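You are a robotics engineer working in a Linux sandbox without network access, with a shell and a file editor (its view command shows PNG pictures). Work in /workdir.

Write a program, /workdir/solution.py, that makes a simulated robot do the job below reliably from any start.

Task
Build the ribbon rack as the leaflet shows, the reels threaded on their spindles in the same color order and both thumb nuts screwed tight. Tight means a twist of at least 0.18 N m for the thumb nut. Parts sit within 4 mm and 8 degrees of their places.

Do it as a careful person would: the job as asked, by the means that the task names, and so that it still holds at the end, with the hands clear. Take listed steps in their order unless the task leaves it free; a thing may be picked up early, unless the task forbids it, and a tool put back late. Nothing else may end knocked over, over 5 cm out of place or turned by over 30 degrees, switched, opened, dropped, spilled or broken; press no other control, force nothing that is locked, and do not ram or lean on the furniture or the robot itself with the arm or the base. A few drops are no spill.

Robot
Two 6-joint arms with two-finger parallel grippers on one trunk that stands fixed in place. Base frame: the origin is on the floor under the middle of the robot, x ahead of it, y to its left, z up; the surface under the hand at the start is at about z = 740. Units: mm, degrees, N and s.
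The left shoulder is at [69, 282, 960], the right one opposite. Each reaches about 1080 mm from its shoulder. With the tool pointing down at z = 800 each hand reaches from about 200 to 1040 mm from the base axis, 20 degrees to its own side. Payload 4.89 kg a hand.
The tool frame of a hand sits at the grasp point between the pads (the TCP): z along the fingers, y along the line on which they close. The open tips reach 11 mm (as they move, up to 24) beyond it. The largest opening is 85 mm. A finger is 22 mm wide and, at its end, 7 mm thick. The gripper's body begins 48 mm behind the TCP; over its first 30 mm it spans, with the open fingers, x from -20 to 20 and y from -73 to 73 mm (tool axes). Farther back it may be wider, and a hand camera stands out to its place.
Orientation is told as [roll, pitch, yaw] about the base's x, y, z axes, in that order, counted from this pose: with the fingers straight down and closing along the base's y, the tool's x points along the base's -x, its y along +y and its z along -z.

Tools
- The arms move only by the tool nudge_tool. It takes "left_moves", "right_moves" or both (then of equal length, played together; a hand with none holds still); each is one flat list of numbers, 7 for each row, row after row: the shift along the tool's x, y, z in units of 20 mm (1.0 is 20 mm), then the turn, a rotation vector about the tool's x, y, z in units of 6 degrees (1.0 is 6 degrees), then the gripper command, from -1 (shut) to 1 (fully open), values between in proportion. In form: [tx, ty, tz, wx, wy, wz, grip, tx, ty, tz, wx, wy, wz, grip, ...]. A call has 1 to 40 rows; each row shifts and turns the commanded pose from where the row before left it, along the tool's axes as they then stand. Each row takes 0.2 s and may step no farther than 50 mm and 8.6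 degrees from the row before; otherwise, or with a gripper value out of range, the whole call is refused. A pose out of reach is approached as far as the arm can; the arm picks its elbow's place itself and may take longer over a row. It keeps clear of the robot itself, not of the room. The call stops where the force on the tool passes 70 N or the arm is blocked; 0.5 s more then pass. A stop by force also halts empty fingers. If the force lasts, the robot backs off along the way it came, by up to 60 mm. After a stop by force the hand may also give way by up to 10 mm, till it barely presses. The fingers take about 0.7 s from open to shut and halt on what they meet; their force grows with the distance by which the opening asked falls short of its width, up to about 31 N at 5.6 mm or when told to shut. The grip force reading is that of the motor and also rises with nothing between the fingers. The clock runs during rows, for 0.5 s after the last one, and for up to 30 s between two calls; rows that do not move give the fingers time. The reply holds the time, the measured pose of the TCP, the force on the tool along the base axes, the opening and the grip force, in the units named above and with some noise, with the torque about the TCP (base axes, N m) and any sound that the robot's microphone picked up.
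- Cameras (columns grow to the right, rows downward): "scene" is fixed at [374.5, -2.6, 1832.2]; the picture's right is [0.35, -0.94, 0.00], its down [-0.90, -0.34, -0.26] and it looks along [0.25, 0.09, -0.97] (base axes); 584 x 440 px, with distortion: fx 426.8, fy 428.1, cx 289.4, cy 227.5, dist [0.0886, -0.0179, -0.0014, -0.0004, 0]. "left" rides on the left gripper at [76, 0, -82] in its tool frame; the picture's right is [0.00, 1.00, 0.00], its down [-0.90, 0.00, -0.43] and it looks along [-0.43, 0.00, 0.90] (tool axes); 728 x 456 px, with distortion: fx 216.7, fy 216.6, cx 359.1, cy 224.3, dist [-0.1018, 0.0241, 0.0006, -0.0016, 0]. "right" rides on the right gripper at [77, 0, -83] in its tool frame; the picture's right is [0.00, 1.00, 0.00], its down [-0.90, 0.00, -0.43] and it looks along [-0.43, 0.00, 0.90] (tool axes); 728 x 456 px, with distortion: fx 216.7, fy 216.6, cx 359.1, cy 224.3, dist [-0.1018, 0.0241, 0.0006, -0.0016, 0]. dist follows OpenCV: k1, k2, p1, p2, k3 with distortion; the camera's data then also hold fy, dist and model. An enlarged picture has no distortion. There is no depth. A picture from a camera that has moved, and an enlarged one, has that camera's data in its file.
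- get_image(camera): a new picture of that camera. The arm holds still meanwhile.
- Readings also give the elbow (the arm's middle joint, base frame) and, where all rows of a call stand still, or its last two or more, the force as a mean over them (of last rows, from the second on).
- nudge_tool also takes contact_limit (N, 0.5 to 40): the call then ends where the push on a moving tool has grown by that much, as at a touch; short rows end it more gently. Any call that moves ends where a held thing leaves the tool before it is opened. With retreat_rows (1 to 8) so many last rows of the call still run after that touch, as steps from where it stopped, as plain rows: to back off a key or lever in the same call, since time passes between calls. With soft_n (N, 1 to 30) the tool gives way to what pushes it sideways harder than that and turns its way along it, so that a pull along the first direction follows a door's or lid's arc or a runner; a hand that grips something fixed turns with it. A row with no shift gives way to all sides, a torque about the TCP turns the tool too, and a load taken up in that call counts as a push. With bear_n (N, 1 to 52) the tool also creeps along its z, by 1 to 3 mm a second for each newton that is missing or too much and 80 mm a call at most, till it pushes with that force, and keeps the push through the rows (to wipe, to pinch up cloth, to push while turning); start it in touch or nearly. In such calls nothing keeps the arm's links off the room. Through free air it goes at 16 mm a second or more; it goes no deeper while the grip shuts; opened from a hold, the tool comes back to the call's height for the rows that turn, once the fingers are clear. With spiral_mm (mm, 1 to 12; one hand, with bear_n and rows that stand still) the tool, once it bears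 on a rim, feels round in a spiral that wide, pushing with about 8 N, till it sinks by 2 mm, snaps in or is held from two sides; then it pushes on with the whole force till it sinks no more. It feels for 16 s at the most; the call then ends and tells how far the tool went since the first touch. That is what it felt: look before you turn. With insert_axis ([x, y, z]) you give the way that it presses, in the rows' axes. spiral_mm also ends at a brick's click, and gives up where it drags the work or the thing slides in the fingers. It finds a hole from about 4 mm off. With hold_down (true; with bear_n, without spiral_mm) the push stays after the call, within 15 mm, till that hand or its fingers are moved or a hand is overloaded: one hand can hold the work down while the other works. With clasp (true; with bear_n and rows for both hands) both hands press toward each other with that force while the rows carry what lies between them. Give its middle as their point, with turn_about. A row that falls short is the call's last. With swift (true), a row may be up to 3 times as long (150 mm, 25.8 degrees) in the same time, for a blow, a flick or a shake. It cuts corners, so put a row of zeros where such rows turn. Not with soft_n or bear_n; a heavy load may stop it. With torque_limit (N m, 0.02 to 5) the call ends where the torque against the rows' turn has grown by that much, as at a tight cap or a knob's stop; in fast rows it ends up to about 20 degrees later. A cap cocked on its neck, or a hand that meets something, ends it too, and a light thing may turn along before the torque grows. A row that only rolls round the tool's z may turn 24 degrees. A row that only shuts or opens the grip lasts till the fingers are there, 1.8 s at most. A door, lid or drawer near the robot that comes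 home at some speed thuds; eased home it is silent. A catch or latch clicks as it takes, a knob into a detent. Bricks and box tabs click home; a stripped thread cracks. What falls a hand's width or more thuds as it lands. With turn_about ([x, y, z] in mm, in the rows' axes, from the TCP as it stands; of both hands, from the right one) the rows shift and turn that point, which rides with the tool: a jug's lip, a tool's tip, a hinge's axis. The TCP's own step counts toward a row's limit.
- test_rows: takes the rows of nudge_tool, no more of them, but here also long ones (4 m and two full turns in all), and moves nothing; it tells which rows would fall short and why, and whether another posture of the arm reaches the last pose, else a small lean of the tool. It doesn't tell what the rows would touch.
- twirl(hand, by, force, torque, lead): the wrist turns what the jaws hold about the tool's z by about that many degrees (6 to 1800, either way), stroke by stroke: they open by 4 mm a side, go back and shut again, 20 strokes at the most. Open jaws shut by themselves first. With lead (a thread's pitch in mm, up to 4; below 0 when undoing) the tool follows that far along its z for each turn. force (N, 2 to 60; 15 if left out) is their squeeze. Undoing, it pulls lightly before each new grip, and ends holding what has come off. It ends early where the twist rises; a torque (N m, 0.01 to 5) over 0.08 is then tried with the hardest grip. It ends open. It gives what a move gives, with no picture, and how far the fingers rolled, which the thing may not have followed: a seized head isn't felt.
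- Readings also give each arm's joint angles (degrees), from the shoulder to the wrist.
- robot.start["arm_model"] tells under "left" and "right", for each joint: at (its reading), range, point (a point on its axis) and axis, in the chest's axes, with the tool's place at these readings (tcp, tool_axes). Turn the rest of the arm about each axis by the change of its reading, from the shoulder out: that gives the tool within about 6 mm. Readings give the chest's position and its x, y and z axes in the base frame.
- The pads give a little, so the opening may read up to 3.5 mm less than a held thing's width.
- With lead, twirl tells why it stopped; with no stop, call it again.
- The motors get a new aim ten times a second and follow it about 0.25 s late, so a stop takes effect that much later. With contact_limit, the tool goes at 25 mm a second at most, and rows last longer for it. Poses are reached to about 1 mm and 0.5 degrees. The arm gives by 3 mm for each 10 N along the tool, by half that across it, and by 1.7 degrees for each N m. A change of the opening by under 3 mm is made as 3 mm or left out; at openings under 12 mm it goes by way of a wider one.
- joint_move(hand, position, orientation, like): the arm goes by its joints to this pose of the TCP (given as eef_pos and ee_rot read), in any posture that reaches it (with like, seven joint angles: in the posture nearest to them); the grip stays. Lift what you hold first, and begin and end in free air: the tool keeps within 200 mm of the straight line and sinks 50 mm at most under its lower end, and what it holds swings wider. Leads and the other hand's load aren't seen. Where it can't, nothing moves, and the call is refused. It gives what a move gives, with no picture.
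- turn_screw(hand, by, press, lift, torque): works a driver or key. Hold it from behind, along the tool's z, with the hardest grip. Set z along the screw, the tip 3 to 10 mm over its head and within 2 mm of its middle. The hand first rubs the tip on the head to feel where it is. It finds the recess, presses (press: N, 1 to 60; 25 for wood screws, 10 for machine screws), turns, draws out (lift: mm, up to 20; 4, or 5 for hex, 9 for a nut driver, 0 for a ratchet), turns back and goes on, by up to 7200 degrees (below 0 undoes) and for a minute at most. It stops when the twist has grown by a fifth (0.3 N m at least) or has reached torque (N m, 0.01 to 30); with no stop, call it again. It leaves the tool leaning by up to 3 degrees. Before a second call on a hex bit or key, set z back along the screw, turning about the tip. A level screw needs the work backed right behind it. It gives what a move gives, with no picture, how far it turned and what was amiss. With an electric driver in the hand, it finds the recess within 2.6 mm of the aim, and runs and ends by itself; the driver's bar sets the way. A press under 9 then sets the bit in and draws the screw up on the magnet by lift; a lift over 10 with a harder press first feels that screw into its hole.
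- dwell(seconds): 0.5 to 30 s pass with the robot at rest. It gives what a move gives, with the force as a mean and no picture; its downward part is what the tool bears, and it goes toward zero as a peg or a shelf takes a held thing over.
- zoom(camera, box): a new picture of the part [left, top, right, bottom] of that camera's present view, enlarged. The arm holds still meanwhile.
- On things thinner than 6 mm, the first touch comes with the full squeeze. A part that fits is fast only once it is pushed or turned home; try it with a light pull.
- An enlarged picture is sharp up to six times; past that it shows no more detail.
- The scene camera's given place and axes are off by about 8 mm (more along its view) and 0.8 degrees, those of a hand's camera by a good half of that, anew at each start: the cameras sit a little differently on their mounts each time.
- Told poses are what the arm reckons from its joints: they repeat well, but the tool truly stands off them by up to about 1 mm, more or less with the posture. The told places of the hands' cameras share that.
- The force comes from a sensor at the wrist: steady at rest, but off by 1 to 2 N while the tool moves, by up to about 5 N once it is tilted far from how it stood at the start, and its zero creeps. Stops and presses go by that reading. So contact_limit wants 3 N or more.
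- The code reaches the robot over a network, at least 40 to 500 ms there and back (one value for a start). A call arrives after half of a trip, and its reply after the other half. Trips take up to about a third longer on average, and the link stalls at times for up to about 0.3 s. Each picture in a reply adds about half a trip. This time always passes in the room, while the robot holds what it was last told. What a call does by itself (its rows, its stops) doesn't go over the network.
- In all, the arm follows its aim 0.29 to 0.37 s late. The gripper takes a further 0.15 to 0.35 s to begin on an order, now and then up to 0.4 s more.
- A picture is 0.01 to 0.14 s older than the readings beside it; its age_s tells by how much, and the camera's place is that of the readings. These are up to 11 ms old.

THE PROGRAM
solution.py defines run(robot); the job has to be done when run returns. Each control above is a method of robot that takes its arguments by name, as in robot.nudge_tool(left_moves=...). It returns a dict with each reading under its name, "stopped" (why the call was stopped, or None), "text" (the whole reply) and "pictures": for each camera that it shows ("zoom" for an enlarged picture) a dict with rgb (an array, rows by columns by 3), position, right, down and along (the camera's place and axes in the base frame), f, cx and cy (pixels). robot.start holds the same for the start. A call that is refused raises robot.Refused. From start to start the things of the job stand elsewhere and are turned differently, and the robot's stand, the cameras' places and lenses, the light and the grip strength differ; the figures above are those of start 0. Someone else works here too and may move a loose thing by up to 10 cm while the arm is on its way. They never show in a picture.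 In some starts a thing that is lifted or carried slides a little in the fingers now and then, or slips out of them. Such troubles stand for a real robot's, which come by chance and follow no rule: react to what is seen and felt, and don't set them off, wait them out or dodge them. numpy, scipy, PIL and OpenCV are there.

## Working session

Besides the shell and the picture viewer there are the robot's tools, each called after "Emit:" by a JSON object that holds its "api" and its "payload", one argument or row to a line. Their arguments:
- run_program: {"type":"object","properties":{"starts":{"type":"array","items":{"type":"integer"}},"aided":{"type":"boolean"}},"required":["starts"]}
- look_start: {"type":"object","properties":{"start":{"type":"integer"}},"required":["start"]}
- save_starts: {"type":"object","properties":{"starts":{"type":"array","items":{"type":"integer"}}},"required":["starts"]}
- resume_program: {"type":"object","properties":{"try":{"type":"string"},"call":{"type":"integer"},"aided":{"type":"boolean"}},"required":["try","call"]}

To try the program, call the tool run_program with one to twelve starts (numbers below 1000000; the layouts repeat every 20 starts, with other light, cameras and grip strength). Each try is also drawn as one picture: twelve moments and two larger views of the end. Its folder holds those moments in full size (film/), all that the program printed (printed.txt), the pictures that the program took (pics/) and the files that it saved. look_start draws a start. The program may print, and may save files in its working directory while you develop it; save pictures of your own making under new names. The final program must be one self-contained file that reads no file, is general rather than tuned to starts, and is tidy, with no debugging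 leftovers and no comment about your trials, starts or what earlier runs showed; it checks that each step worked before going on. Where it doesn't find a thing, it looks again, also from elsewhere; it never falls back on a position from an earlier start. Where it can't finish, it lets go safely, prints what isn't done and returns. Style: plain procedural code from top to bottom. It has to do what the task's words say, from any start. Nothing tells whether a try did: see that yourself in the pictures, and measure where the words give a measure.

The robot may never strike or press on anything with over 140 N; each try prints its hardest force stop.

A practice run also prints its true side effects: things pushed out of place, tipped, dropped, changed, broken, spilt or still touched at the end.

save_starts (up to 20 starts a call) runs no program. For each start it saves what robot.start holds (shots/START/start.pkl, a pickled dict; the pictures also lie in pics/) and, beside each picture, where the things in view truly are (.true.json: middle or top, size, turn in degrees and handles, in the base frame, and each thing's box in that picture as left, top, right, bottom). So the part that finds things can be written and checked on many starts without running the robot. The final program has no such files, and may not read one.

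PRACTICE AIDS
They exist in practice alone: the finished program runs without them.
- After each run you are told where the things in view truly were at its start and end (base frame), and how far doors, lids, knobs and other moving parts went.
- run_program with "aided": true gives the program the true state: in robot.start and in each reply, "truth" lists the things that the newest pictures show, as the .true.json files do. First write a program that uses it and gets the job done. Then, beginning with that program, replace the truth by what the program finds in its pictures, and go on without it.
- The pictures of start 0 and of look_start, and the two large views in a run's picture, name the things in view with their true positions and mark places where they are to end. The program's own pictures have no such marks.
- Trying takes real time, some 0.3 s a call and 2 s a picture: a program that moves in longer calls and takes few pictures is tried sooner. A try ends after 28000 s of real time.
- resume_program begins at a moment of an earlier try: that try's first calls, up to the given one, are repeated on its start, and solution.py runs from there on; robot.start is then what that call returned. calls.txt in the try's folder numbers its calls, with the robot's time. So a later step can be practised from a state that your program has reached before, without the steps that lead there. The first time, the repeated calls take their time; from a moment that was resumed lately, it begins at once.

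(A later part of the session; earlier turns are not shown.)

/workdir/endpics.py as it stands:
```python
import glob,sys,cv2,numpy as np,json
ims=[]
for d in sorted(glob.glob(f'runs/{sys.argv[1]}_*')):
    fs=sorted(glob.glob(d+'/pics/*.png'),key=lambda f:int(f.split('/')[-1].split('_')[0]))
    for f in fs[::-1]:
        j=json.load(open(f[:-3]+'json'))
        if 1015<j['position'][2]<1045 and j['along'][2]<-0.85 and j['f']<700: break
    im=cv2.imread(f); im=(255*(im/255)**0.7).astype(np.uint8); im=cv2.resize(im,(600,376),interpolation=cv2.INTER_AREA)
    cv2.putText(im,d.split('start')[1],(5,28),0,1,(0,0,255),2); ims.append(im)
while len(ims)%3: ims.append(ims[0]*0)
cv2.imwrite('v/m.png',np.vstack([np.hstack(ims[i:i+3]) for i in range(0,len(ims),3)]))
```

View /workdir/v/m.png

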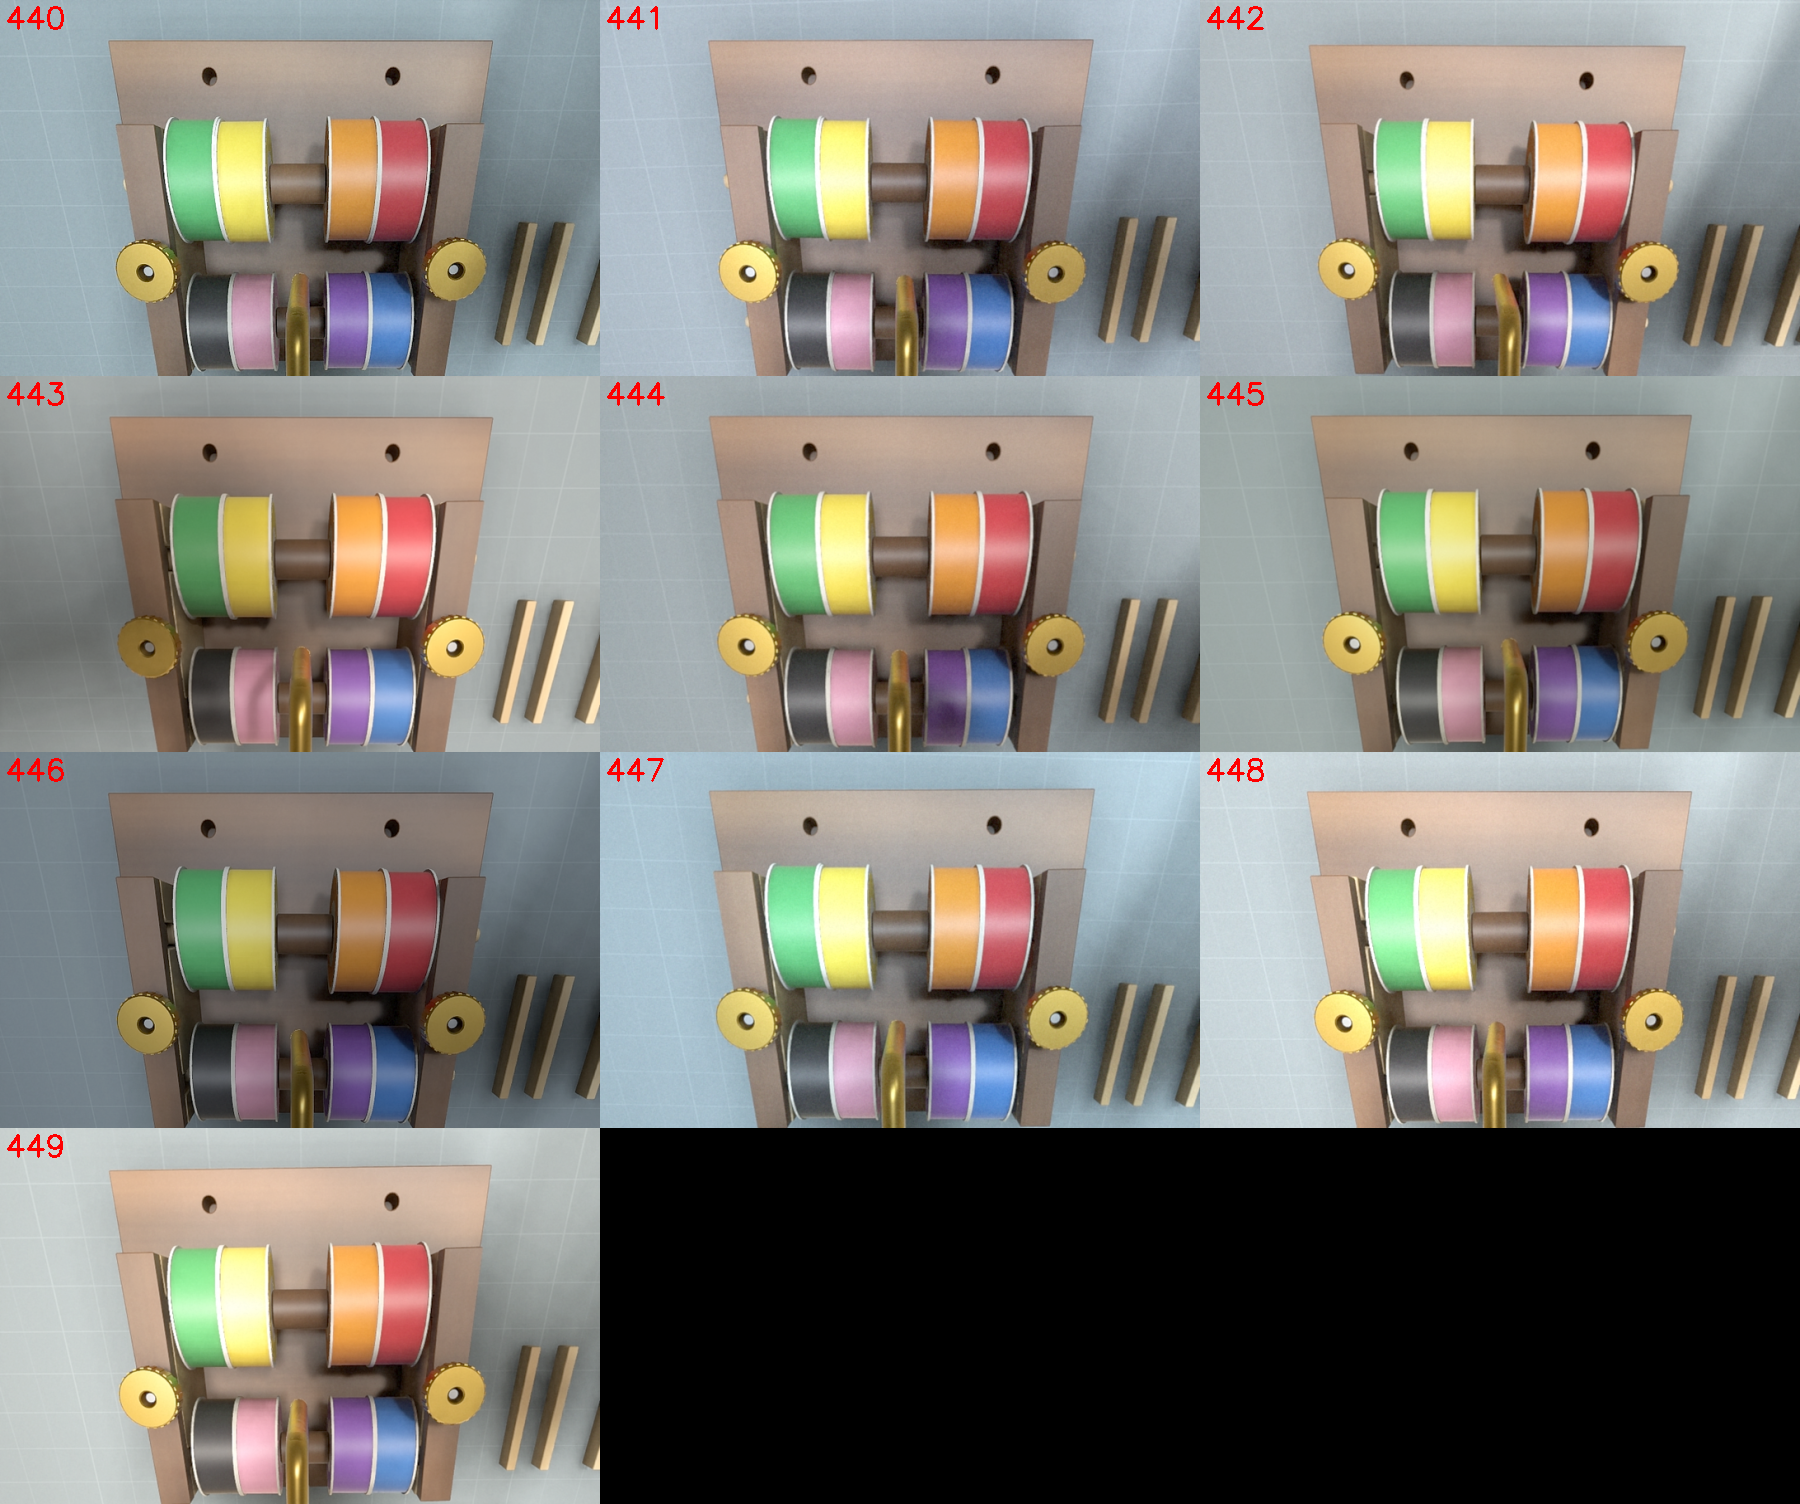

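Emit:
{"api": "run_program", "payload": {
  "starts": [450,451,452,453,454,455,456,457,458,459]
}}

```text
start 450: the program ran to its end; ended at 1438 s after 567 calls; force stops 0; side effects: none; picture: runs/063_start450/film.png
truly, at the start (base frame, mm): rack base middle [685.0, 0.0, 759.0], turned -90.0 degrees; slotted side middle [725.0, 155.0, 793.0], turned -90.0 degrees; keeper strip middle [489.0, 405.0, 752.0], turned 35.0 degrees; slotted side middle [725.0, 215.0, 793.0], turned -90.0 degrees; keeper strip middle [590.0, 216.0, 756.0], turned 179.0 degrees; spindle middle [715.0, 336.0, 765.0], turned 90.0 degrees; ribbon reel middle [770.0, -274.0, 759.0], turned -63.0 degrees; ribbon reel middle [536.0, -137.0, 759.0], turned -19.0 degrees; ribbon reel middle [533.0, -351.0, 759.0], turned 10.0 degrees; ribbon reel middle [750.0, -180.0, 759.0], turned -90.0 degrees; spindle middle [715.0, 386.0, 765.0], turned 90.0 degrees; ribbon reel middle [515.0, -252.0, 759.0], turned 174.0 degrees; ribbon reel middle [778.0, -427.0, 759.0], turned -128.0 degrees; ribbon reel middle [650.0, -180.0, 759.0], turned -90.0 degrees; ribbon reel middle [640.0, -382.0, 759.0], turned 118.0 degrees; guide hoop middle [535.0, 185.0, 774.0], turned -90.0 degrees
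truly, at the end (base frame, mm): rack base middle [685.0, 0.0, 759.0], turned -90.0 degrees; slotted side middle [699.0, -69.0, 797.0], turned -90.0 degrees; keeper strip middle [698.0, 69.0, 825.0], turned 90.0 degrees; slotted side middle [698.0, 69.0, 797.0], turned -90.0 degrees; keeper strip middle [698.0, -69.0, 825.0], turned -90.0 degrees; spindle middle [735.0, -1.0, 805.0], turned -180.0 degrees; ribbon reel middle [663.0, 47.0, 803.0], turned -180.0 degrees; ribbon reel middle [663.0, 25.0, 803.0], turned -179.0 degrees; ribbon reel middle [663.0, -25.0, 803.0], turned -180.0 degrees; ribbon reel middle [663.0, -47.0, 803.0], turned 0.0 degrees; spindle middle [663.0, 0.0, 805.0], turned -179.0 degrees; ribbon reel middle [735.0, 46.0, 803.0], turned 0.0 degrees; ribbon reel middle [734.0, 24.0, 803.0], turned -180.0 degrees; ribbon reel middle [735.0, -26.0, 803.0], turned 0.0 degrees; ribbon reel middle [735.0, -48.0, 803.0], turned -180.0 degrees; guide hoop middle [613.0, 0.0, 778.0], turned -90.0 degrees
The ribbon rack is built.

start 451: the program ran to its end; ended at 1334 s after 552 calls; force stops 0; side effects: none; picture: runs/063_start451/film.png
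truly, at the start (base frame, mm): rack base middle [735.0, 0.0, 759.0], turned -90.0 degrees; slotted side middle [775.0, 155.0, 793.0], turned -90.0 degrees; keeper strip middle [575.0, 345.0, 756.0], turned 0.0 degrees; slotted side middle [775.0, 215.0, 793.0], turned -90.0 degrees; keeper strip middle [630.0, 345.0, 756.0], turned 0.0 degrees; spindle middle [765.0, 336.0, 765.0], turned 90.0 degrees; ribbon reel middle [896.0, -261.0, 751.0], turned -59.0 degrees; ribbon reel middle [553.0, -192.0, 759.0], turned 167.0 degrees; ribbon reel middle [597.0, -369.0, 759.0], turned 15.0 degrees; ribbon reel middle [786.0, -264.0, 759.0], turned -162.0 degrees; spindle middle [765.0, 386.0, 765.0], turned 90.0 degrees; ribbon reel middle [590.0, -65.0, 759.0], turned -156.0 degrees; ribbon reel middle [664.0, -283.0, 759.0], turned 30.0 degrees; ribbon reel middle [723.0, -165.0, 759.0], turned -5.0 degrees; ribbon reel middle [698.0, -395.0, 759.0], turned -34.0 degrees; guide hoop middle [585.0, 185.0, 774.0], turned -90.0 degrees
truly, at the end (base frame, mm): rack base middle [736.0, 0.0, 759.0], turned -90.0 degrees; slotted side middle [748.0, -69.0, 797.0], turned -90.0 degrees; keeper strip middle [750.0, 69.0, 825.0], turned -90.0 degrees; slotted side middle [750.0, 69.0, 797.0], turned -90.0 degrees; keeper strip middle [749.0, -69.0, 825.0], turned -90.0 degrees; spindle middle [786.0, -2.0, 805.0], turned 179.0 degrees; ribbon reel middle [714.0, 47.0, 803.0], turned 179.0 degrees; ribbon reel middle [714.0, 25.0, 803.0], turned -1.0 degrees; ribbon reel middle [714.0, -25.0, 803.0], turned 179.0 degrees; ribbon reel middle [714.0, -47.0, 803.0], turned -1.0 degrees; spindle middle [714.0, 0.0, 805.0], turned 179.0 degrees; ribbon reel middle [786.0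, 45.0, 803.0], turned 180.0 degrees; ribbon reel middle [786.0, 23.0, 803.0], turned 0.0 degrees; ribbon reel middle [786.0, -27.0, 803.0], turned -1.0 degrees; ribbon reel middle [786.0, -49.0, 803.0], turned -1.0 degrees; guide hoop middle [663.0, 1.0, 778.0], turned -90.0 degrees
The ribbon rack is built.

start 452: the program ran to its end; ended at 1376 s after 555 calls; force stops 0; side effects: none; picture: runs/063_start452/film.png
truly, at the start (base frame, mm): rack base middle [685.0, 50.0, 759.0], turned -90.0 degrees; slotted side middle [725.0, 205.0, 793.0], turned -90.0 degrees; keeper strip middle [479.0, 362.0, 752.0], turned 16.0 degrees; slotted side middle [725.0, 265.0, 793.0], turned -90.0 degrees; keeper strip middle [498.0, 201.0, 756.0], turned -167.0 degrees; spindle middle [715.0, 386.0, 765.0], turned 90.0 degrees; ribbon reel middle [821.0, -227.0, 758.0], turned -103.0 degrees; ribbon reel middle [492.0, -50.0, 759.0], turned -125.0 degrees; ribbon reel middle [595.0, -384.0, 758.0], turned -159.0 degrees; ribbon reel middle [729.0, -107.0, 759.0], turned -177.0 degrees; spindle middle [715.0, 436.0, 765.0], turned 90.0 degrees; ribbon reel middle [510.0, -216.0, 759.0], turned 26.0 degrees; ribbon reel middle [749.0, -353.0, 759.0], turned -139.0 degrees; ribbon reel middle [650.0, -102.0, 759.0], turned 170.0 degrees; ribbon reel middle [661.0, -246.0, 759.0], turned 75.0 degrees; guide hoop middle [535.0, 235.0, 774.0], turned -90.0 degrees
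truly, at the end (base frame, mm): rack base middle [686.0, 50.0, 759.0], turned -90.0 degrees; slotted side middle [699.0, -19.0, 797.0], turned -90.0 degrees; keeper strip middle [698.0, -19.0, 825.0], turned 90.0 degrees; slotted side middle [700.0, 119.0, 797.0], turned -90.0 degrees; keeper strip middle [699.0, 120.0, 825.0], turned -89.0 degrees; spindle middle [735.0, 49.0, 805.0], turned 179.0 degrees; ribbon reel middle [664.0, 97.0, 803.0], turned 180.0 degrees; ribbon reel middle [664.0, 75.0, 803.0], turned 180.0 degrees; ribbon reel middle [664.0, 25.0, 803.0], turned 180.0 degrees; ribbon reel middle [663.0, 3.0, 803.0], turned 180.0 degrees; spindle middle [664.0, 50.0, 805.0], turned 180.0 degrees; ribbon reel middle [736.0, 97.0, 803.0], turned 0.0 degrees; ribbon reel middle [736.0, 75.0, 803.0], turned 180.0 degrees; ribbon reel middle [735.0, 24.0, 803.0], turned -1.0 degrees; ribbon reel middle [734.0, 2.0, 803.0], turned 179.0 degrees; guide hoop middle [614.0, 50.0, 778.0], turned -90.0 degrees
The ribbon rack is built.

start 453: the program ran to its end; ended at 1449 s after 585 calls; force stops 0; side effects: none; picture: runs/063_start453/film.png
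truly, at the start (base frame, mm): rack base middle [735.0, 50.0, 759.0], turned -90.0 degrees; slotted side middle [775.0, 205.0, 793.0], turned -90.0 degrees; keeper strip middle [542.0, 288.0, 756.0], turned -175.0 degrees; slotted side middle [775.0, 265.0, 793.0], turned -90.0 degrees; keeper strip middle [535.0, 478.0, 752.0], turned 9.0 degrees; spindle middle [765.0, 386.0, 765.0], turned 90.0 degrees; ribbon reel middle [881.0, -231.0, 756.0], turned 106.0 degrees; ribbon reel middle [710.0, -352.0, 759.0], turned -19.0 degrees; ribbon reel middle [694.0, -231.0, 759.0], turned -33.0 degrees; ribbon reel middle [785.0, -151.0, 759.0], turned 87.0 degrees; spindle middle [765.0, 436.0, 765.0], turned 90.0 degrees; ribbon reel middle [524.0, -126.0, 757.0], turned -93.0 degrees; ribbon reel middle [816.0, -350.0, 759.0], turned -79.0 degrees; ribbon reel middle [681.0, -125.0, 759.0], turned 33.0 degrees; ribbon reel middle [582.0, -322.0, 759.0], turned -34.0 degrees; guide hoop middle [585.0, 235.0, 774.0], turned -90.0 degrees
truly, at the end (base frame, mm): rack base middle [732.0, 48.0, 759.0], turned -93.0 degrees; slotted side middle [741.0, -22.0, 797.0], turned -93.0 degrees; keeper strip middle [741.0, -22.0, 825.0], turned 87.0 degrees; slotted side middle [749.0, 116.0, 797.0], turned -93.0 degrees; keeper strip middle [749.0, 116.0, 825.0], turned -92.0 degrees; spindle middle [781.0, 47.0, 805.0], turned 177.0 degrees; ribbon reel middle [712.0, 96.0, 803.0], turned -4.0 degrees; ribbon reel middle [710.0, 74.0, 803.0], turned 176.0 degrees; ribbon reel middle [707.0, 24.0, 803.0], turned -4.0 degrees; ribbon reel middle [706.0, 2.0, 803.0], turned 176.0 degrees; spindle middle [709.0, 49.0, 805.0], turned 176.0 degrees; ribbon reel middle [783.0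, 94.0, 803.0], turned 177.0 degrees; ribbon reel middle [782.0, 72.0, 803.0], turned 177.0 degrees; ribbon reel middle [779.0, 22.0, 803.0], turned 177.0 degrees; ribbon reel middle [778.0, 0.0, 803.0], turned -3.0 degrees; guide hoop middle [660.0, 52.0, 778.0], turned -93.0 degrees
The ribbon rack is built.

start 454: the program ran to its end; ended at 1360 s after 571 calls; force stops 0; side effects: none; picture: runs/063_start454/film.png
truly, at the start (base frame, mm): rack base middle [685.0, -50.0, 759.0], turned -90.0 degrees; slotted side middle [725.0, 105.0, 793.0], turned -90.0 degrees; keeper strip middle [497.0, 292.0, 756.0], turned -177.0 degrees; slotted side middle [725.0, 165.0, 793.0], turned -90.0 degrees; keeper strip middle [588.0, 214.0, 756.0], turned -16.0 degrees; spindle middle [715.0, 286.0, 765.0], turned 90.0 degrees; ribbon reel middle [723.0, -319.0, 759.0], turned 140.0 degrees; ribbon reel middle [620.0, -311.0, 759.0], turned 61.0 degrees; ribbon reel middle [663.0, -472.0, 759.0], turned -4.0 degrees; ribbon reel middle [750.0, -230.0, 759.0], turned -90.0 degrees; spindle middle [715.0, 336.0, 765.0], turned 90.0 degrees; ribbon reel middle [532.0, -364.0, 759.0], turned -76.0 degrees; ribbon reel middle [777.0, -434.0, 759.0], turned -176.0 degrees; ribbon reel middle [481.0, 22.0, 758.0], turned 49.0 degrees; ribbon reel middle [608.0, -401.0, 759.0], turned -179.0 degrees; guide hoop middle [535.0, 135.0, 774.0], turned -90.0 degrees
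truly, at the end (base frame, mm): rack base middle [685.0, -50.0, 759.0], turned -90.0 degrees; slotted side middle [699.0, -119.0, 797.0], turned -90.0 degrees; keeper strip middle [698.0, 19.0, 825.0], turned -90.0 degrees; slotted side middle [698.0, 19.0, 797.0], turned -89.0 degrees; keeper strip middle [699.0, -119.0, 825.0], turned -89.0 degrees; spindle middle [735.0, -50.0, 805.0], turned -180.0 degrees; ribbon reel middle [663.0, -1.0, 803.0], turned 0.0 degrees; ribbon reel middle [663.0, -23.0, 803.0], turned 0.0 degrees; ribbon reel middle [663.0, -73.0, 803.0], turned -180.0 degrees; ribbon reel middle [663.0, -95.0, 803.0], turned 0.0 degrees; spindle middle [663.0, -48.0, 805.0], turned -180.0 degrees; ribbon reel middle [735.0, -2.0, 803.0], turned -180.0 degrees; ribbon reel middle [735.0, -25.0, 803.0], turned -180.0 degrees; ribbon reel middle [735.0, -75.0, 803.0], turned -180.0 degrees; ribbon reel middle [735.0, -97.0, 803.0], turned 0.0 degrees; guide hoop middle [613.0, -51.0, 778.0], turned -90.0 degrees
The ribbon rack is built.

start 455: the program ran to its end; ended at 1466 s after 586 calls; force stops 1, the hardest at 70 N; side effects: none; picture: runs/063_start455/film.png
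truly, at the start (base frame, mm): rack base middle [685.0, 50.0, 759.0], turned -90.0 degrees; slotted side middle [725.0, 205.0, 793.0], turned -90.0 degrees; keeper strip middle [586.0, 252.0, 756.0], turned -21.0 degrees; slotted side middle [725.0, 265.0, 793.0], turned -90.0 degrees; keeper strip middle [518.0, 458.0, 756.0], turned 36.0 degrees; spindle middle [715.0, 386.0, 765.0], turned 90.0 degrees; ribbon reel middle [941.0, -221.0, 751.0], turned 129.0 degrees; ribbon reel middle [519.0, -117.0, 759.0], turned 50.0 degrees; ribbon reel middle [645.0, -256.0, 759.0], turned -2.0 degrees; ribbon reel middle [750.0, -95.0, 759.0], turned -76.0 degrees; spindle middle [715.0, 436.0, 765.0], turned 90.0 degrees; ribbon reel middle [550.0, -220.0, 759.0], turned -90.0 degrees; ribbon reel middle [712.0, -353.0, 759.0], turned 140.0 degrees; ribbon reel middle [474.0, 105.0, 757.0], turned -103.0 degrees; ribbon reel middle [567.0, -310.0, 759.0], turned 71.0 degrees; guide hoop middle [535.0, 235.0, 774.0], turned -90.0 degrees
truly, at the end (base frame, mm): rack base middle [686.0, 50.0, 759.0], turned -90.0 degrees; slotted side middle [700.0, -19.0, 797.0], turned -89.0 degrees; keeper strip middle [699.0, -19.0, 825.0], turned -89.0 degrees; slotted side middle [699.0, 119.0, 797.0], turned -89.0 degrees; keeper strip middle [699.0, 119.0, 825.0], turned 91.0 degrees; spindle middle [736.0, 52.0, 805.0], turned -180.0 degrees; ribbon reel middle [664.0, 97.0, 803.0], turned 0.0 degrees; ribbon reel middle [664.0, 75.0, 803.0], turned 0.0 degrees; ribbon reel middle [664.0, 25.0, 803.0], turned 0.0 degrees; ribbon reel middle [664.0, 3.0, 803.0], turned 0.0 degrees; spindle middle [664.0, 50.0, 805.0], turned -180.0 degrees; ribbon reel middle [736.0, 99.0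, 803.0], turned -180.0 degrees; ribbon reel middle [736.0, 77.0, 803.0], turned 0.0 degrees; ribbon reel middle [736.0, 27.0, 803.0], turned 0.0 degrees; ribbon reel middle [736.0, 5.0, 803.0], turned -180.0 degrees; guide hoop middle [613.0, 49.0, 778.0], turned -89.0 degrees
The ribbon rack is built.

start 456: the program ran to its end; ended at 1415 s after 600 calls; force stops 0; side effects: none; picture: runs/063_start456/film.png
truly, at the start (base frame, mm): rack base middle [635.0, 0.0, 759.0], turned -90.0 degrees; slotted side middle [675.0, 155.0, 793.0], turned -90.0 degrees; keeper strip middle [449.0, 349.0, 756.0], turned -160.0 degrees; slotted side middle [675.0, 215.0, 793.0], turned -90.0 degrees; keeper strip middle [520.0, 317.0, 756.0], turned -176.0 degrees; spindle middle [665.0, 336.0, 765.0], turned 90.0 degrees; ribbon reel middle [784.0, -285.0, 756.0], turned -5.0 degrees; ribbon reel middle [471.0, -191.0, 759.0], turned 154.0 degrees; ribbon reel middle [644.0, -420.0, 759.0], turned -44.0 degrees; ribbon reel middle [700.0, -180.0, 759.0], turned -90.0 degrees; spindle middle [665.0, 386.0, 765.0], turned 90.0 degrees; ribbon reel middle [600.0, -276.0, 759.0], turned 117.0 degrees; ribbon reel middle [755.0, -409.0, 759.0], turned -79.0 degrees; ribbon reel middle [492.0, -108.0, 759.0], turned -98.0 degrees; ribbon reel middle [528.0, -364.0, 759.0], turned 95.0 degrees; guide hoop middle [485.0, 185.0, 774.0], turned -90.0 degrees
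truly, at the end (base frame, mm): rack base middle [633.0, 0.0, 759.0], turned -91.0 degrees; slotted side middle [647.0, 69.0, 797.0], turned -91.0 degrees; keeper strip middle [647.0, 69.0, 825.0], turned -91.0 degrees; slotted side middle [645.0, -69.0, 797.0], turned -91.0 degrees; keeper strip middle [644.0, -69.0, 825.0], turned 89.0 degrees; spindle middle [681.0, -1.0, 805.0], turned 179.0 degrees; ribbon reel middle [611.0, 48.0, 803.0], turned 179.0 degrees; ribbon reel middle [610.0, 26.0, 803.0], turned -1.0 degrees; ribbon reel middle [609.0, -24.0, 803.0], turned -1.0 degrees; ribbon reel middle [609.0, -46.0, 803.0], turned -1.0 degrees; spindle middle [610.0, 1.0, 805.0], turned 179.0 degrees; ribbon reel middle [682.0, 46.0, 803.0], turned -1.0 degrees; ribbon reel middle [682.0, 24.0, 803.0], turned 179.0 degrees; ribbon reel middle [681.0, -26.0, 803.0], turned -1.0 degrees; ribbon reel middle [680.0, -48.0, 803.0], turned 179.0 degrees; guide hoop middle [561.0, 2.0, 778.0], turned -91.0 degrees
The ribbon rack is built.

start 457: the program ran to its end; ended at 1444 s after 576 calls; force stops 0; side effects: none; picture: runs/063_start457/film.png
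truly, at the start (base frame, mm): rack base middle [685.0, 50.0, 759.0], turned -90.0 degrees; slotted side middle [725.0, 205.0, 793.0], turned -90.0 degrees; keeper strip middle [502.0, 479.0, 752.0], turned 28.0 degrees; slotted side middle [725.0, 265.0, 793.0], turned -90.0 degrees; keeper strip middle [696.0, 331.0, 756.0], turned 102.0 degrees; spindle middle [715.0, 386.0, 765.0], turned 90.0 degrees; ribbon reel middle [822.0, -220.0, 758.0], turned 34.0 degrees; ribbon reel middle [545.0, 97.0, 759.0], turned -170.0 degrees; ribbon reel middle [635.0, -346.0, 759.0], turned -180.0 degrees; ribbon reel middle [750.0, -130.0, 759.0], turned -90.0 degrees; spindle middle [715.0, 436.0, 765.0], turned 90.0 degrees; ribbon reel middle [550.0, -220.0, 759.0], turned -90.0 degrees; ribbon reel middle [726.0, -289.0, 759.0], turned -176.0 degrees; ribbon reel middle [539.0, -307.0, 759.0], turned 155.0 degrees; ribbon reel middle [644.0, -185.0, 759.0], turned 81.0 degrees; guide hoop middle [535.0, 235.0, 774.0], turned -90.0 degrees
truly, at the end (base frame, mm): rack base middle [685.0, 50.0, 759.0], turned -90.0 degrees; slotted side middle [699.0, -19.0, 797.0], turned -90.0 degrees; keeper strip middle [699.0, 119.0, 825.0], turned -89.0 degrees; slotted side middle [699.0, 119.0, 797.0], turned -90.0 degrees; keeper strip middle [700.0, -20.0, 825.0], turned 91.0 degrees; spindle middle [663.0, 51.0, 805.0], turned -180.0 degrees; ribbon reel middle [662.0, 98.0, 803.0], turned 0.0 degrees; ribbon reel middle [663.0, 76.0, 803.0], turned 0.0 degrees; ribbon reel middle [663.0, 26.0, 803.0], turned -180.0 degrees; ribbon reel middle [664.0, 4.0, 803.0], turned 0.0 degrees; spindle middle [734.0, 50.0, 805.0], turned -180.0 degrees; ribbon reel middle [734.0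, 97.0, 803.0], turned -180.0 degrees; ribbon reel middle [734.0, 75.0, 803.0], turned -180.0 degrees; ribbon reel middle [735.0, 25.0, 803.0], turned -180.0 degrees; ribbon reel middle [734.0, 3.0, 803.0], turned -180.0 degrees; guide hoop middle [613.0, 50.0, 778.0], turned -90.0 degrees
The ribbon rack is built.

start 458: the program ran to its end; ended at 1500 s after 583 calls; force stops 0; side effects: none; picture: runs/063_start458/film.png
truly, at the start (base frame, mm): rack base middle [585.0, 50.0, 759.0], turned -90.0 degrees; slotted side middle [625.0, 205.0, 793.0], turned -90.0 degrees; keeper strip middle [415.0, 431.0, 756.0], turned 128.0 degrees; slotted side middle [625.0, 265.0, 793.0], turned -90.0 degrees; keeper strip middle [574.0, 470.0, 756.0], turned 90.0 degrees; spindle middle [615.0, 386.0, 765.0], turned 90.0 degrees; ribbon reel middle [678.0, -224.0, 759.0], turned 12.0 degrees; ribbon reel middle [375.0, -11.0, 757.0], turned -144.0 degrees; ribbon reel middle [576.0, -208.0, 759.0], turned 92.0 degrees; ribbon reel middle [651.0, -103.0, 759.0], turned 151.0 degrees; spindle middle [615.0, 436.0, 765.0], turned 90.0 degrees; ribbon reel middle [425.0, -180.0, 759.0], turned 4.0 degrees; ribbon reel middle [462.0, -370.0, 759.0], turned 147.0 degrees; ribbon reel middle [550.0, -130.0, 759.0], turned -90.0 degrees; ribbon reel middle [680.0, -361.0, 759.0], turned -159.0 degrees; guide hoop middle [435.0, 235.0, 774.0], turned -90.0 degrees
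truly, at the end (base frame, mm): rack base middle [586.0, 50.0, 759.0], turned -90.0 degrees; slotted side middle [599.0, -19.0, 797.0], turned -90.0 degrees; keeper strip middle [598.0, 119.0, 825.0], turned 91.0 degrees; slotted side middle [599.0, 119.0, 797.0], turned -90.0 degrees; keeper strip middle [599.0, -19.0, 825.0], turned 90.0 degrees; spindle middle [635.0, 50.0, 805.0], turned -180.0 degrees; ribbon reel middle [563.0, 96.0, 803.0], turned 0.0 degrees; ribbon reel middle [563.0, 74.0, 803.0], turned -180.0 degrees; ribbon reel middle [563.0, 24.0, 803.0], turned -180.0 degrees; ribbon reel middle [563.0, 1.0, 803.0], turned -180.0 degrees; spindle middle [563.0, 49.0, 805.0], turned -180.0 degrees; ribbon reel middle [635.0, 97.0, 803.0], turned -180.0 degrees; ribbon reel middle [635.0, 75.0, 803.0], turned 0.0 degrees; ribbon reel middle [635.0, 25.0, 803.0], turned 0.0 degrees; ribbon reel middle [635.0, 3.0, 803.0], turned 0.0 degrees; guide hoop middle [513.0, 51.0, 778.0], turned -90.0 degrees
The ribbon rack is built.

start 459: the program ran to its end; ended at 1505 s after 609 calls; force stops 0; side effects: none; picture: runs/063_start459/film.png
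truly, at the start (base frame, mm): rack base middle [585.0, -50.0, 759.0], turned -90.0 degrees; slotted side middle [625.0, 105.0, 793.0], turned -90.0 degrees; keeper strip middle [479.0, 389.0, 752.0], turned -9.0 degrees; slotted side middle [625.0, 165.0, 793.0], turned -90.0 degrees; keeper strip middle [511.0, 201.0, 756.0], turned 162.0 degrees; spindle middle [615.0, 286.0, 765.0], turned 90.0 degrees; ribbon reel middle [850.0, -272.0, 751.0], turned 35.0 degrees; ribbon reel middle [456.0, -254.0, 759.0], turned 120.0 degrees; ribbon reel middle [542.0, -448.0, 759.0], turned 127.0 degrees; ribbon reel middle [646.0, -218.0, 759.0], turned 12.0 degrees; spindle middle [615.0, 336.0, 765.0], turned 90.0 degrees; ribbon reel middle [395.0, -360.0, 759.0], turned 57.0 degrees; ribbon reel middle [653.0, -446.0, 759.0], turned 155.0 degrees; ribbon reel middle [408.0, -114.0, 759.0], turned -137.0 degrees; ribbon reel middle [575.0, -324.0, 759.0], turned -20.0 degrees; guide hoop middle [435.0, 135.0, 774.0], turned -90.0 degrees
truly, at the end (base frame, mm): rack base middle [585.0, -50.0, 759.0], turned -90.0 degrees; slotted side middle [599.0, -119.0, 797.0], turned -90.0 degrees; keeper strip middle [598.0, 18.0, 825.0], turned -90.0 degrees; slotted side middle [599.0, 19.0, 797.0], turned -90.0 degrees; keeper strip middle [599.0, -119.0, 825.0], turned 91.0 degrees; spindle middle [635.0, -51.0, 805.0], turned 180.0 degrees; ribbon reel middle [563.0, -3.0, 803.0], turned 0.0 degrees; ribbon reel middle [564.0, -25.0, 803.0], turned 0.0 degrees; ribbon reel middle [563.0, -75.0, 803.0], turned 180.0 degrees; ribbon reel middle [563.0, -97.0, 803.0], turned 180.0 degrees; spindle middle [563.0, -50.0, 805.0], turned -180.0 degrees; ribbon reel middle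 [635.0, -4.0, 803.0], turned 0.0 degrees; ribbon reel middle [634.0, -26.0, 803.0], turned 0.0 degrees; ribbon reel middle [634.0, -76.0, 803.0], turned 0.0 degrees; ribbon reel middle [635.0, -98.0, 803.0], turned 0.0 degrees; guide hoop middle [512.0, -51.0, 778.0], turned -90.0 degrees
The ribbon rack is built.
```

```bash
cd /workdir; python3 endpics.py 063; cat runs/063_start455/printed.txt; grep -v "s nudge_tool$\|s zoom$" runs/063_start455/calls.txt | awk '{printf "%s:%s:%s ", $1,$2,$4} END{print ""}'; cat runs/063_start455/pics/$(ls runs/063_start455/pics | grep json | tail -1)
```

```text
The ribbon rack is built.
14:34.3:get_image 16:38.0:get_image 18:44.7:get_image 20:51.7:get_image 22:58.6:get_image 36:91.1:get_image 38:94.8:get_image 40:101.9:get_image 115:241.4:test_rows 131:275.2:dwell 142:290.3:test_rows 157:314.8:test_rows 177:355.3:test_rows 202:402.4:test_rows 217:427.4:test_rows 261:520.0:test_rows 279:556.7:get_image 282:564.1:get_image 285:575.2:get_image 288:585.4:get_image 290:595.1:get_image 292:600.7:get_image 294:608.5:get_image 296:616.0:get_image 298:625.9:get_image 300:631.4:get_image 311:653.8:test_rows 326:684.0:test_rows 345:720.4:test_rows 371:772.2:test_rows 386:797.7:test_rows 388:803.0:dwell 402:830.4:dwell 446:915.4:dwell 504:1081.9:twirl 506:1146.5:twirl 508:1172.3:twirl 544:1298.9:twirl 546:1364.3:twirl 548:1391.0:twirl 585:1464.2:dwell 
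{"position": [532.2, 47.0, 957.0], "right": [-0.0163, 0.9999, -0.0008], "down": [0.7042, 0.012, 0.7099], "along": [0.7098, 0.0109, -0.7043], "f": 952.1, "cx": 360.5, "cy": 618.1, "age_s": 0.049}
```

View /workdir/v/m.png

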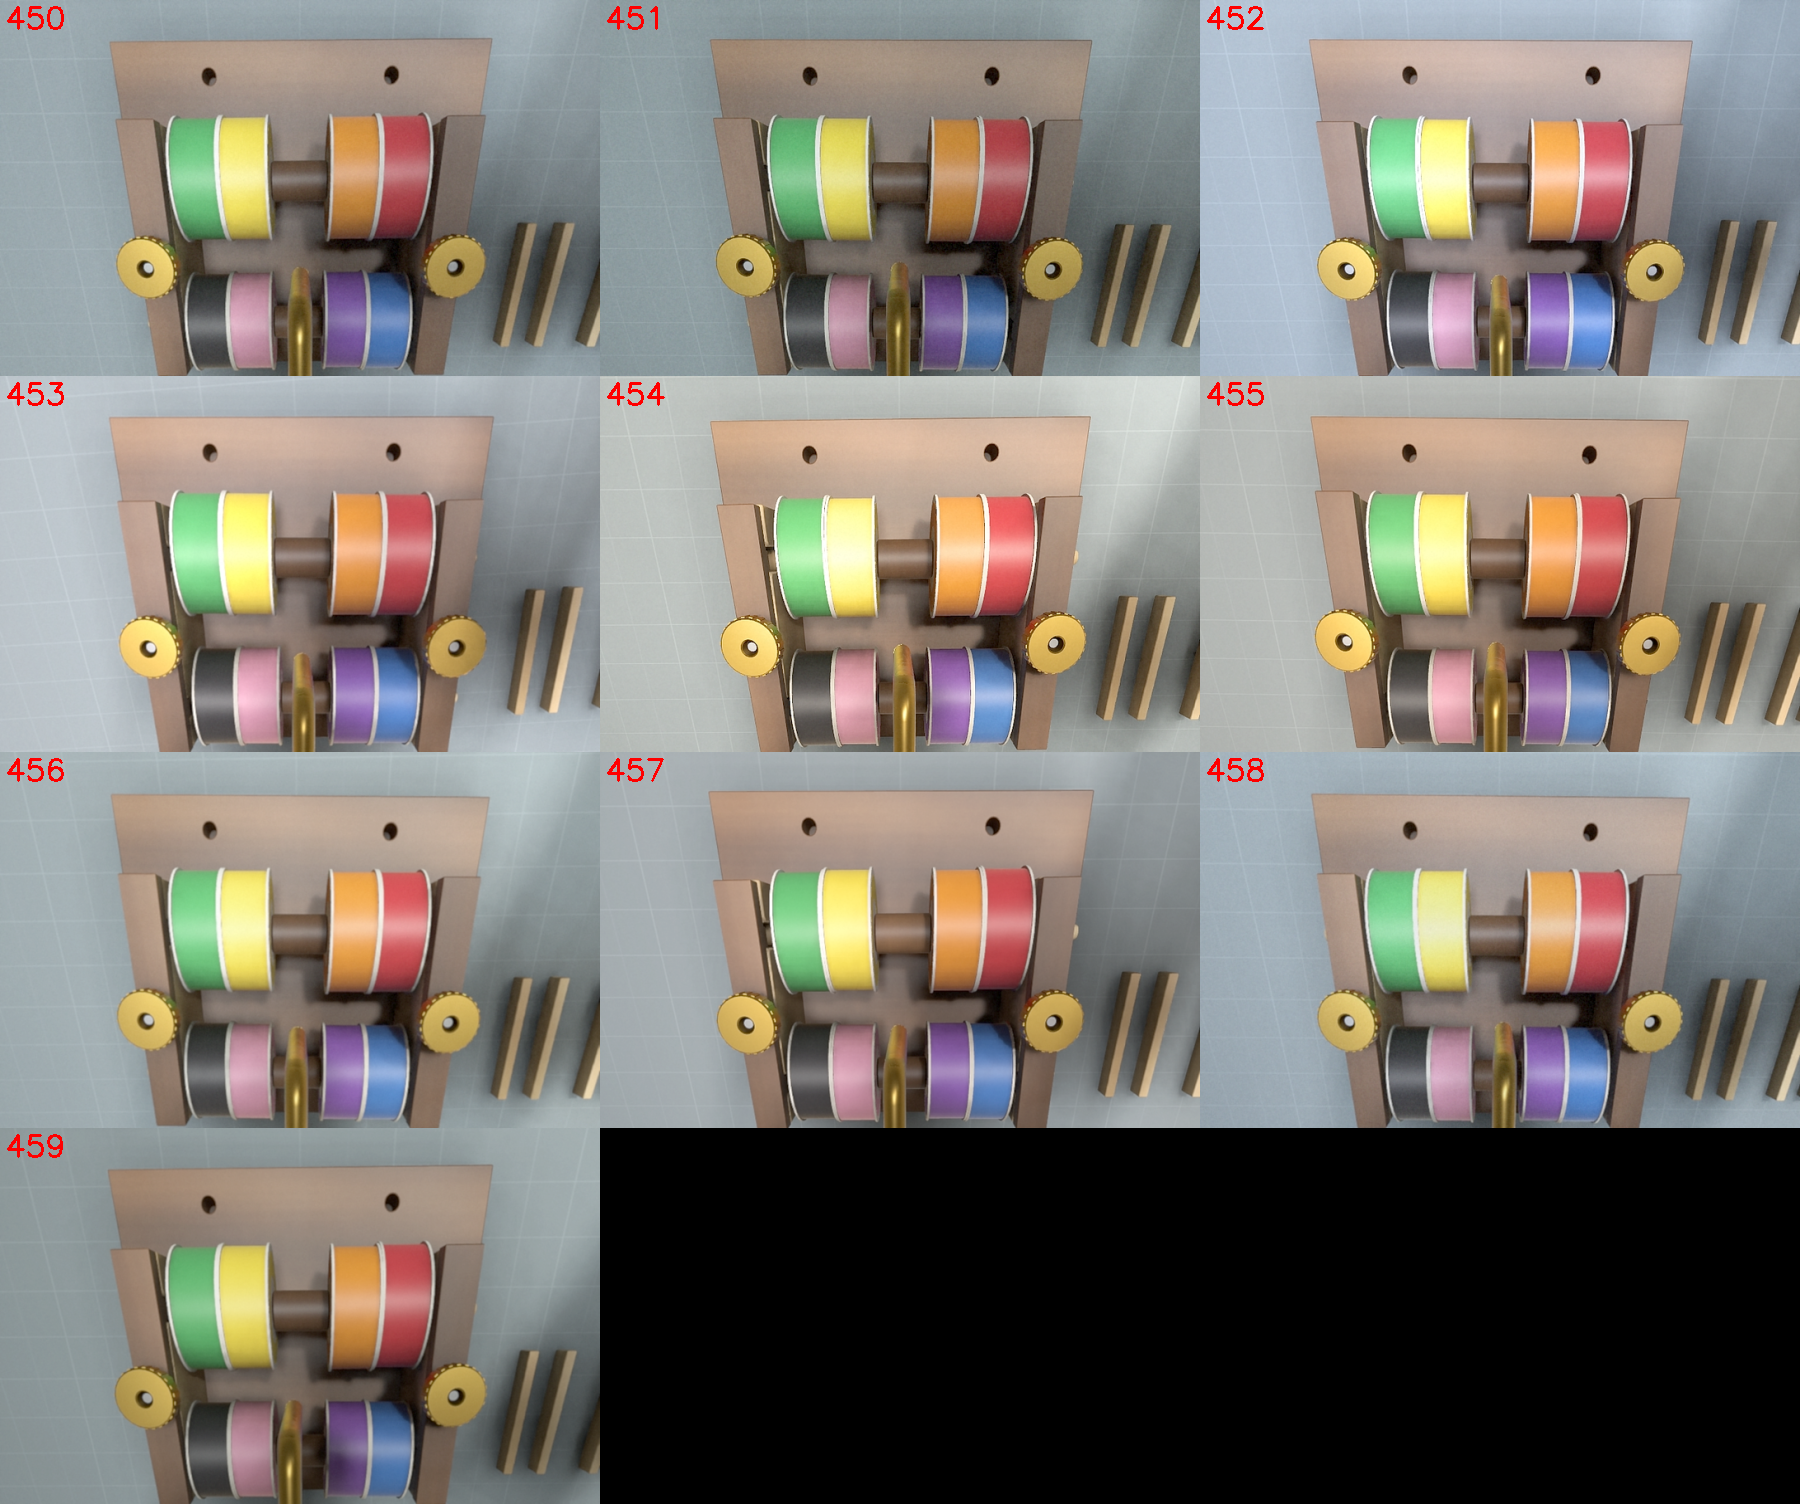

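```bash
cd /workdir && cat > seq.py <<'E'
import glob,sys,cv2,numpy as np,json
def pics(d):
    calls=[l.split() for l in open(d+'/calls.txt')]
    pc=[int(c[0]) for c in calls if c[-1] in('zoom','get_image')]
    fs=[f for f in sorted(glob.glob(d+'/pics/*.png'),key=lambda f:int(f.split('/')[-1].split('_')[0])) if not f.split('/')[-1].startswith('000')]
    assert len(pc)==len(fs),(len(pc),len(fs))
    return calls,dict(zip(pc,fs))
if __name__=='__main__':
    d=sys.argv[1]; a,b=int(sys.argv[2]),int(sys.argv[3]); cols=int(sys.argv[4]); W=1800//cols; H=W*456//728
    calls,P=pics(d); ims=[]
    for n,f in P.items():
        if a<=n<=b:
            im=cv2.resize(cv2.imread(f),(W,H),interpolation=cv2.INTER_AREA); cv2.putText(im,str(n),(5,22),0,0.7,(0,0,255),2); ims.append(im)
    while len(ims)%cols: ims.append(ims[0]*0)
    cv2.imwrite('v/m.png',np.vstack([np.hstack(ims[i:i+cols]) for i in range(0,len(ims),cols)]))
    print(' '.join(f"{c[0]}{c[-1][0]}{float(c[1])-float(p[1]):.1f}" for p,c in zip(calls,calls[1:]) if a<=int(c[0])<=b))
E
python3 seq.py runs/063_start455 236 330 6
```

```text
236n4.7 237z0.1 238n2.8 239z0.1 240n3.5 241z0.2 242n2.2 243z0.1 244n4.9 245z0.0 246n1.7 247n2.3 248n1.3 249n2.0 250n3.7 251n3.5 252z0.1 253n2.8 254z0.1 255n3.1 256z0.1 257n1.7 258n1.9 259n2.3 260n1.9 261t0.1 262n4.9 263n4.9 264z0.1 265z0.2 266n2.4 267z0.1 268n1.8 269n2.5 270n3.3 271n1.3 272n3.3 273z0.1 274z0.2 275n3.8 276n3.1 277n0.9 278n3.7 279g0.1 280n4.8 281n2.5 282g0.1 283n8.7 284n2.3 285g0.1 286n7.8 287n2.3 288g0.1 289n9.6 290g0.1 291n5.4 292g0.2 293n7.7 294g0.1 295n7.4 296g0.1 297n9.8 298g0.1 299n5.4 300g0.1 301n8.6 302z0.1 303n2.0 304z0.1 305n3.8 306z0.1 307n1.7 308n1.9 309n2.1 310n1.9 311t0.1 312n5.2 313n5.9 314z0.1 315z0.4 316n2.6 317z0.1 318n1.7 319n2.5 320n2.3 321n1.5 322n3.4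 323z0.1 324z0.1 325n4.3 326t0.0 327n3.9 328n1.9 329z0.1 330z0.2
```

View /workdir/v/m.png

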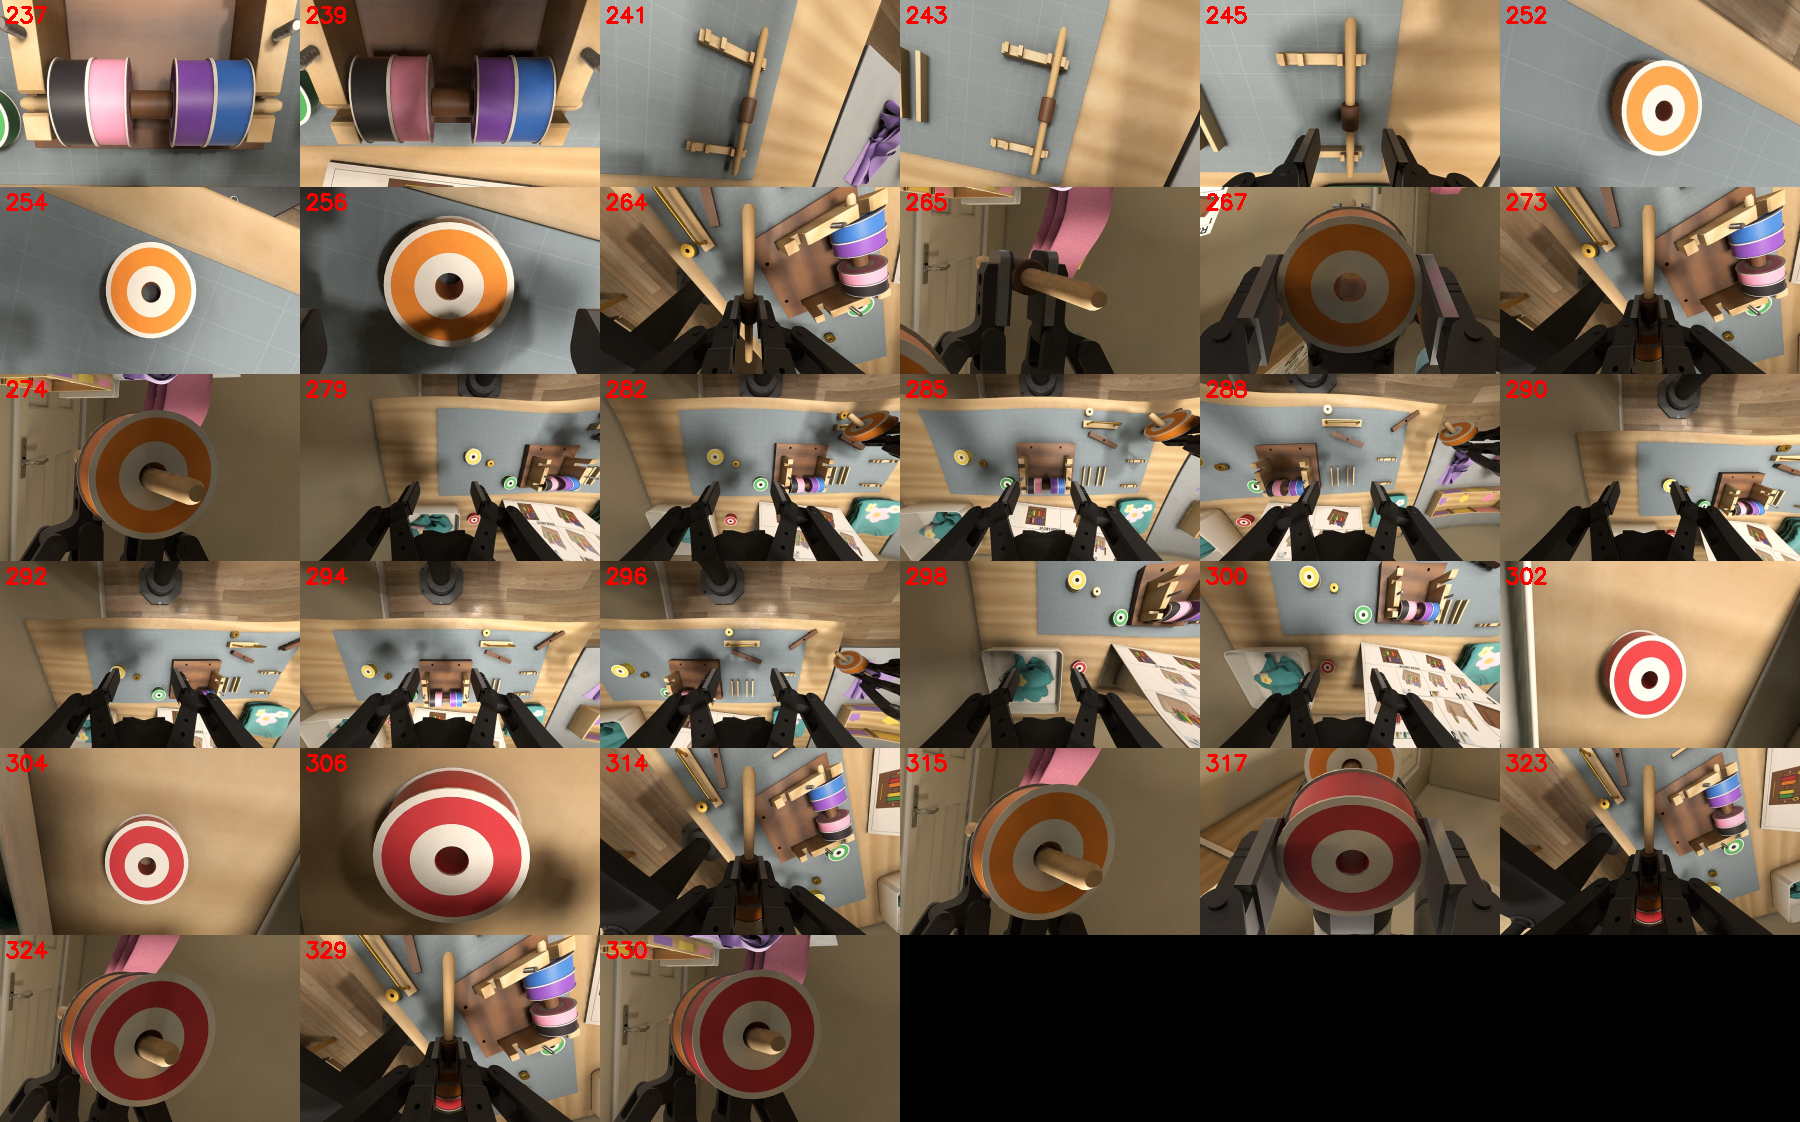

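```bash
cd /workdir && cmp solution.py final2.py && cat > solution.py <<'E'
def run(robot):
    print(robot.start["text"])
    for c in ("scene", "left", "right"):
        robot.get_image(camera=c)
E
```

```text
(no output)
```

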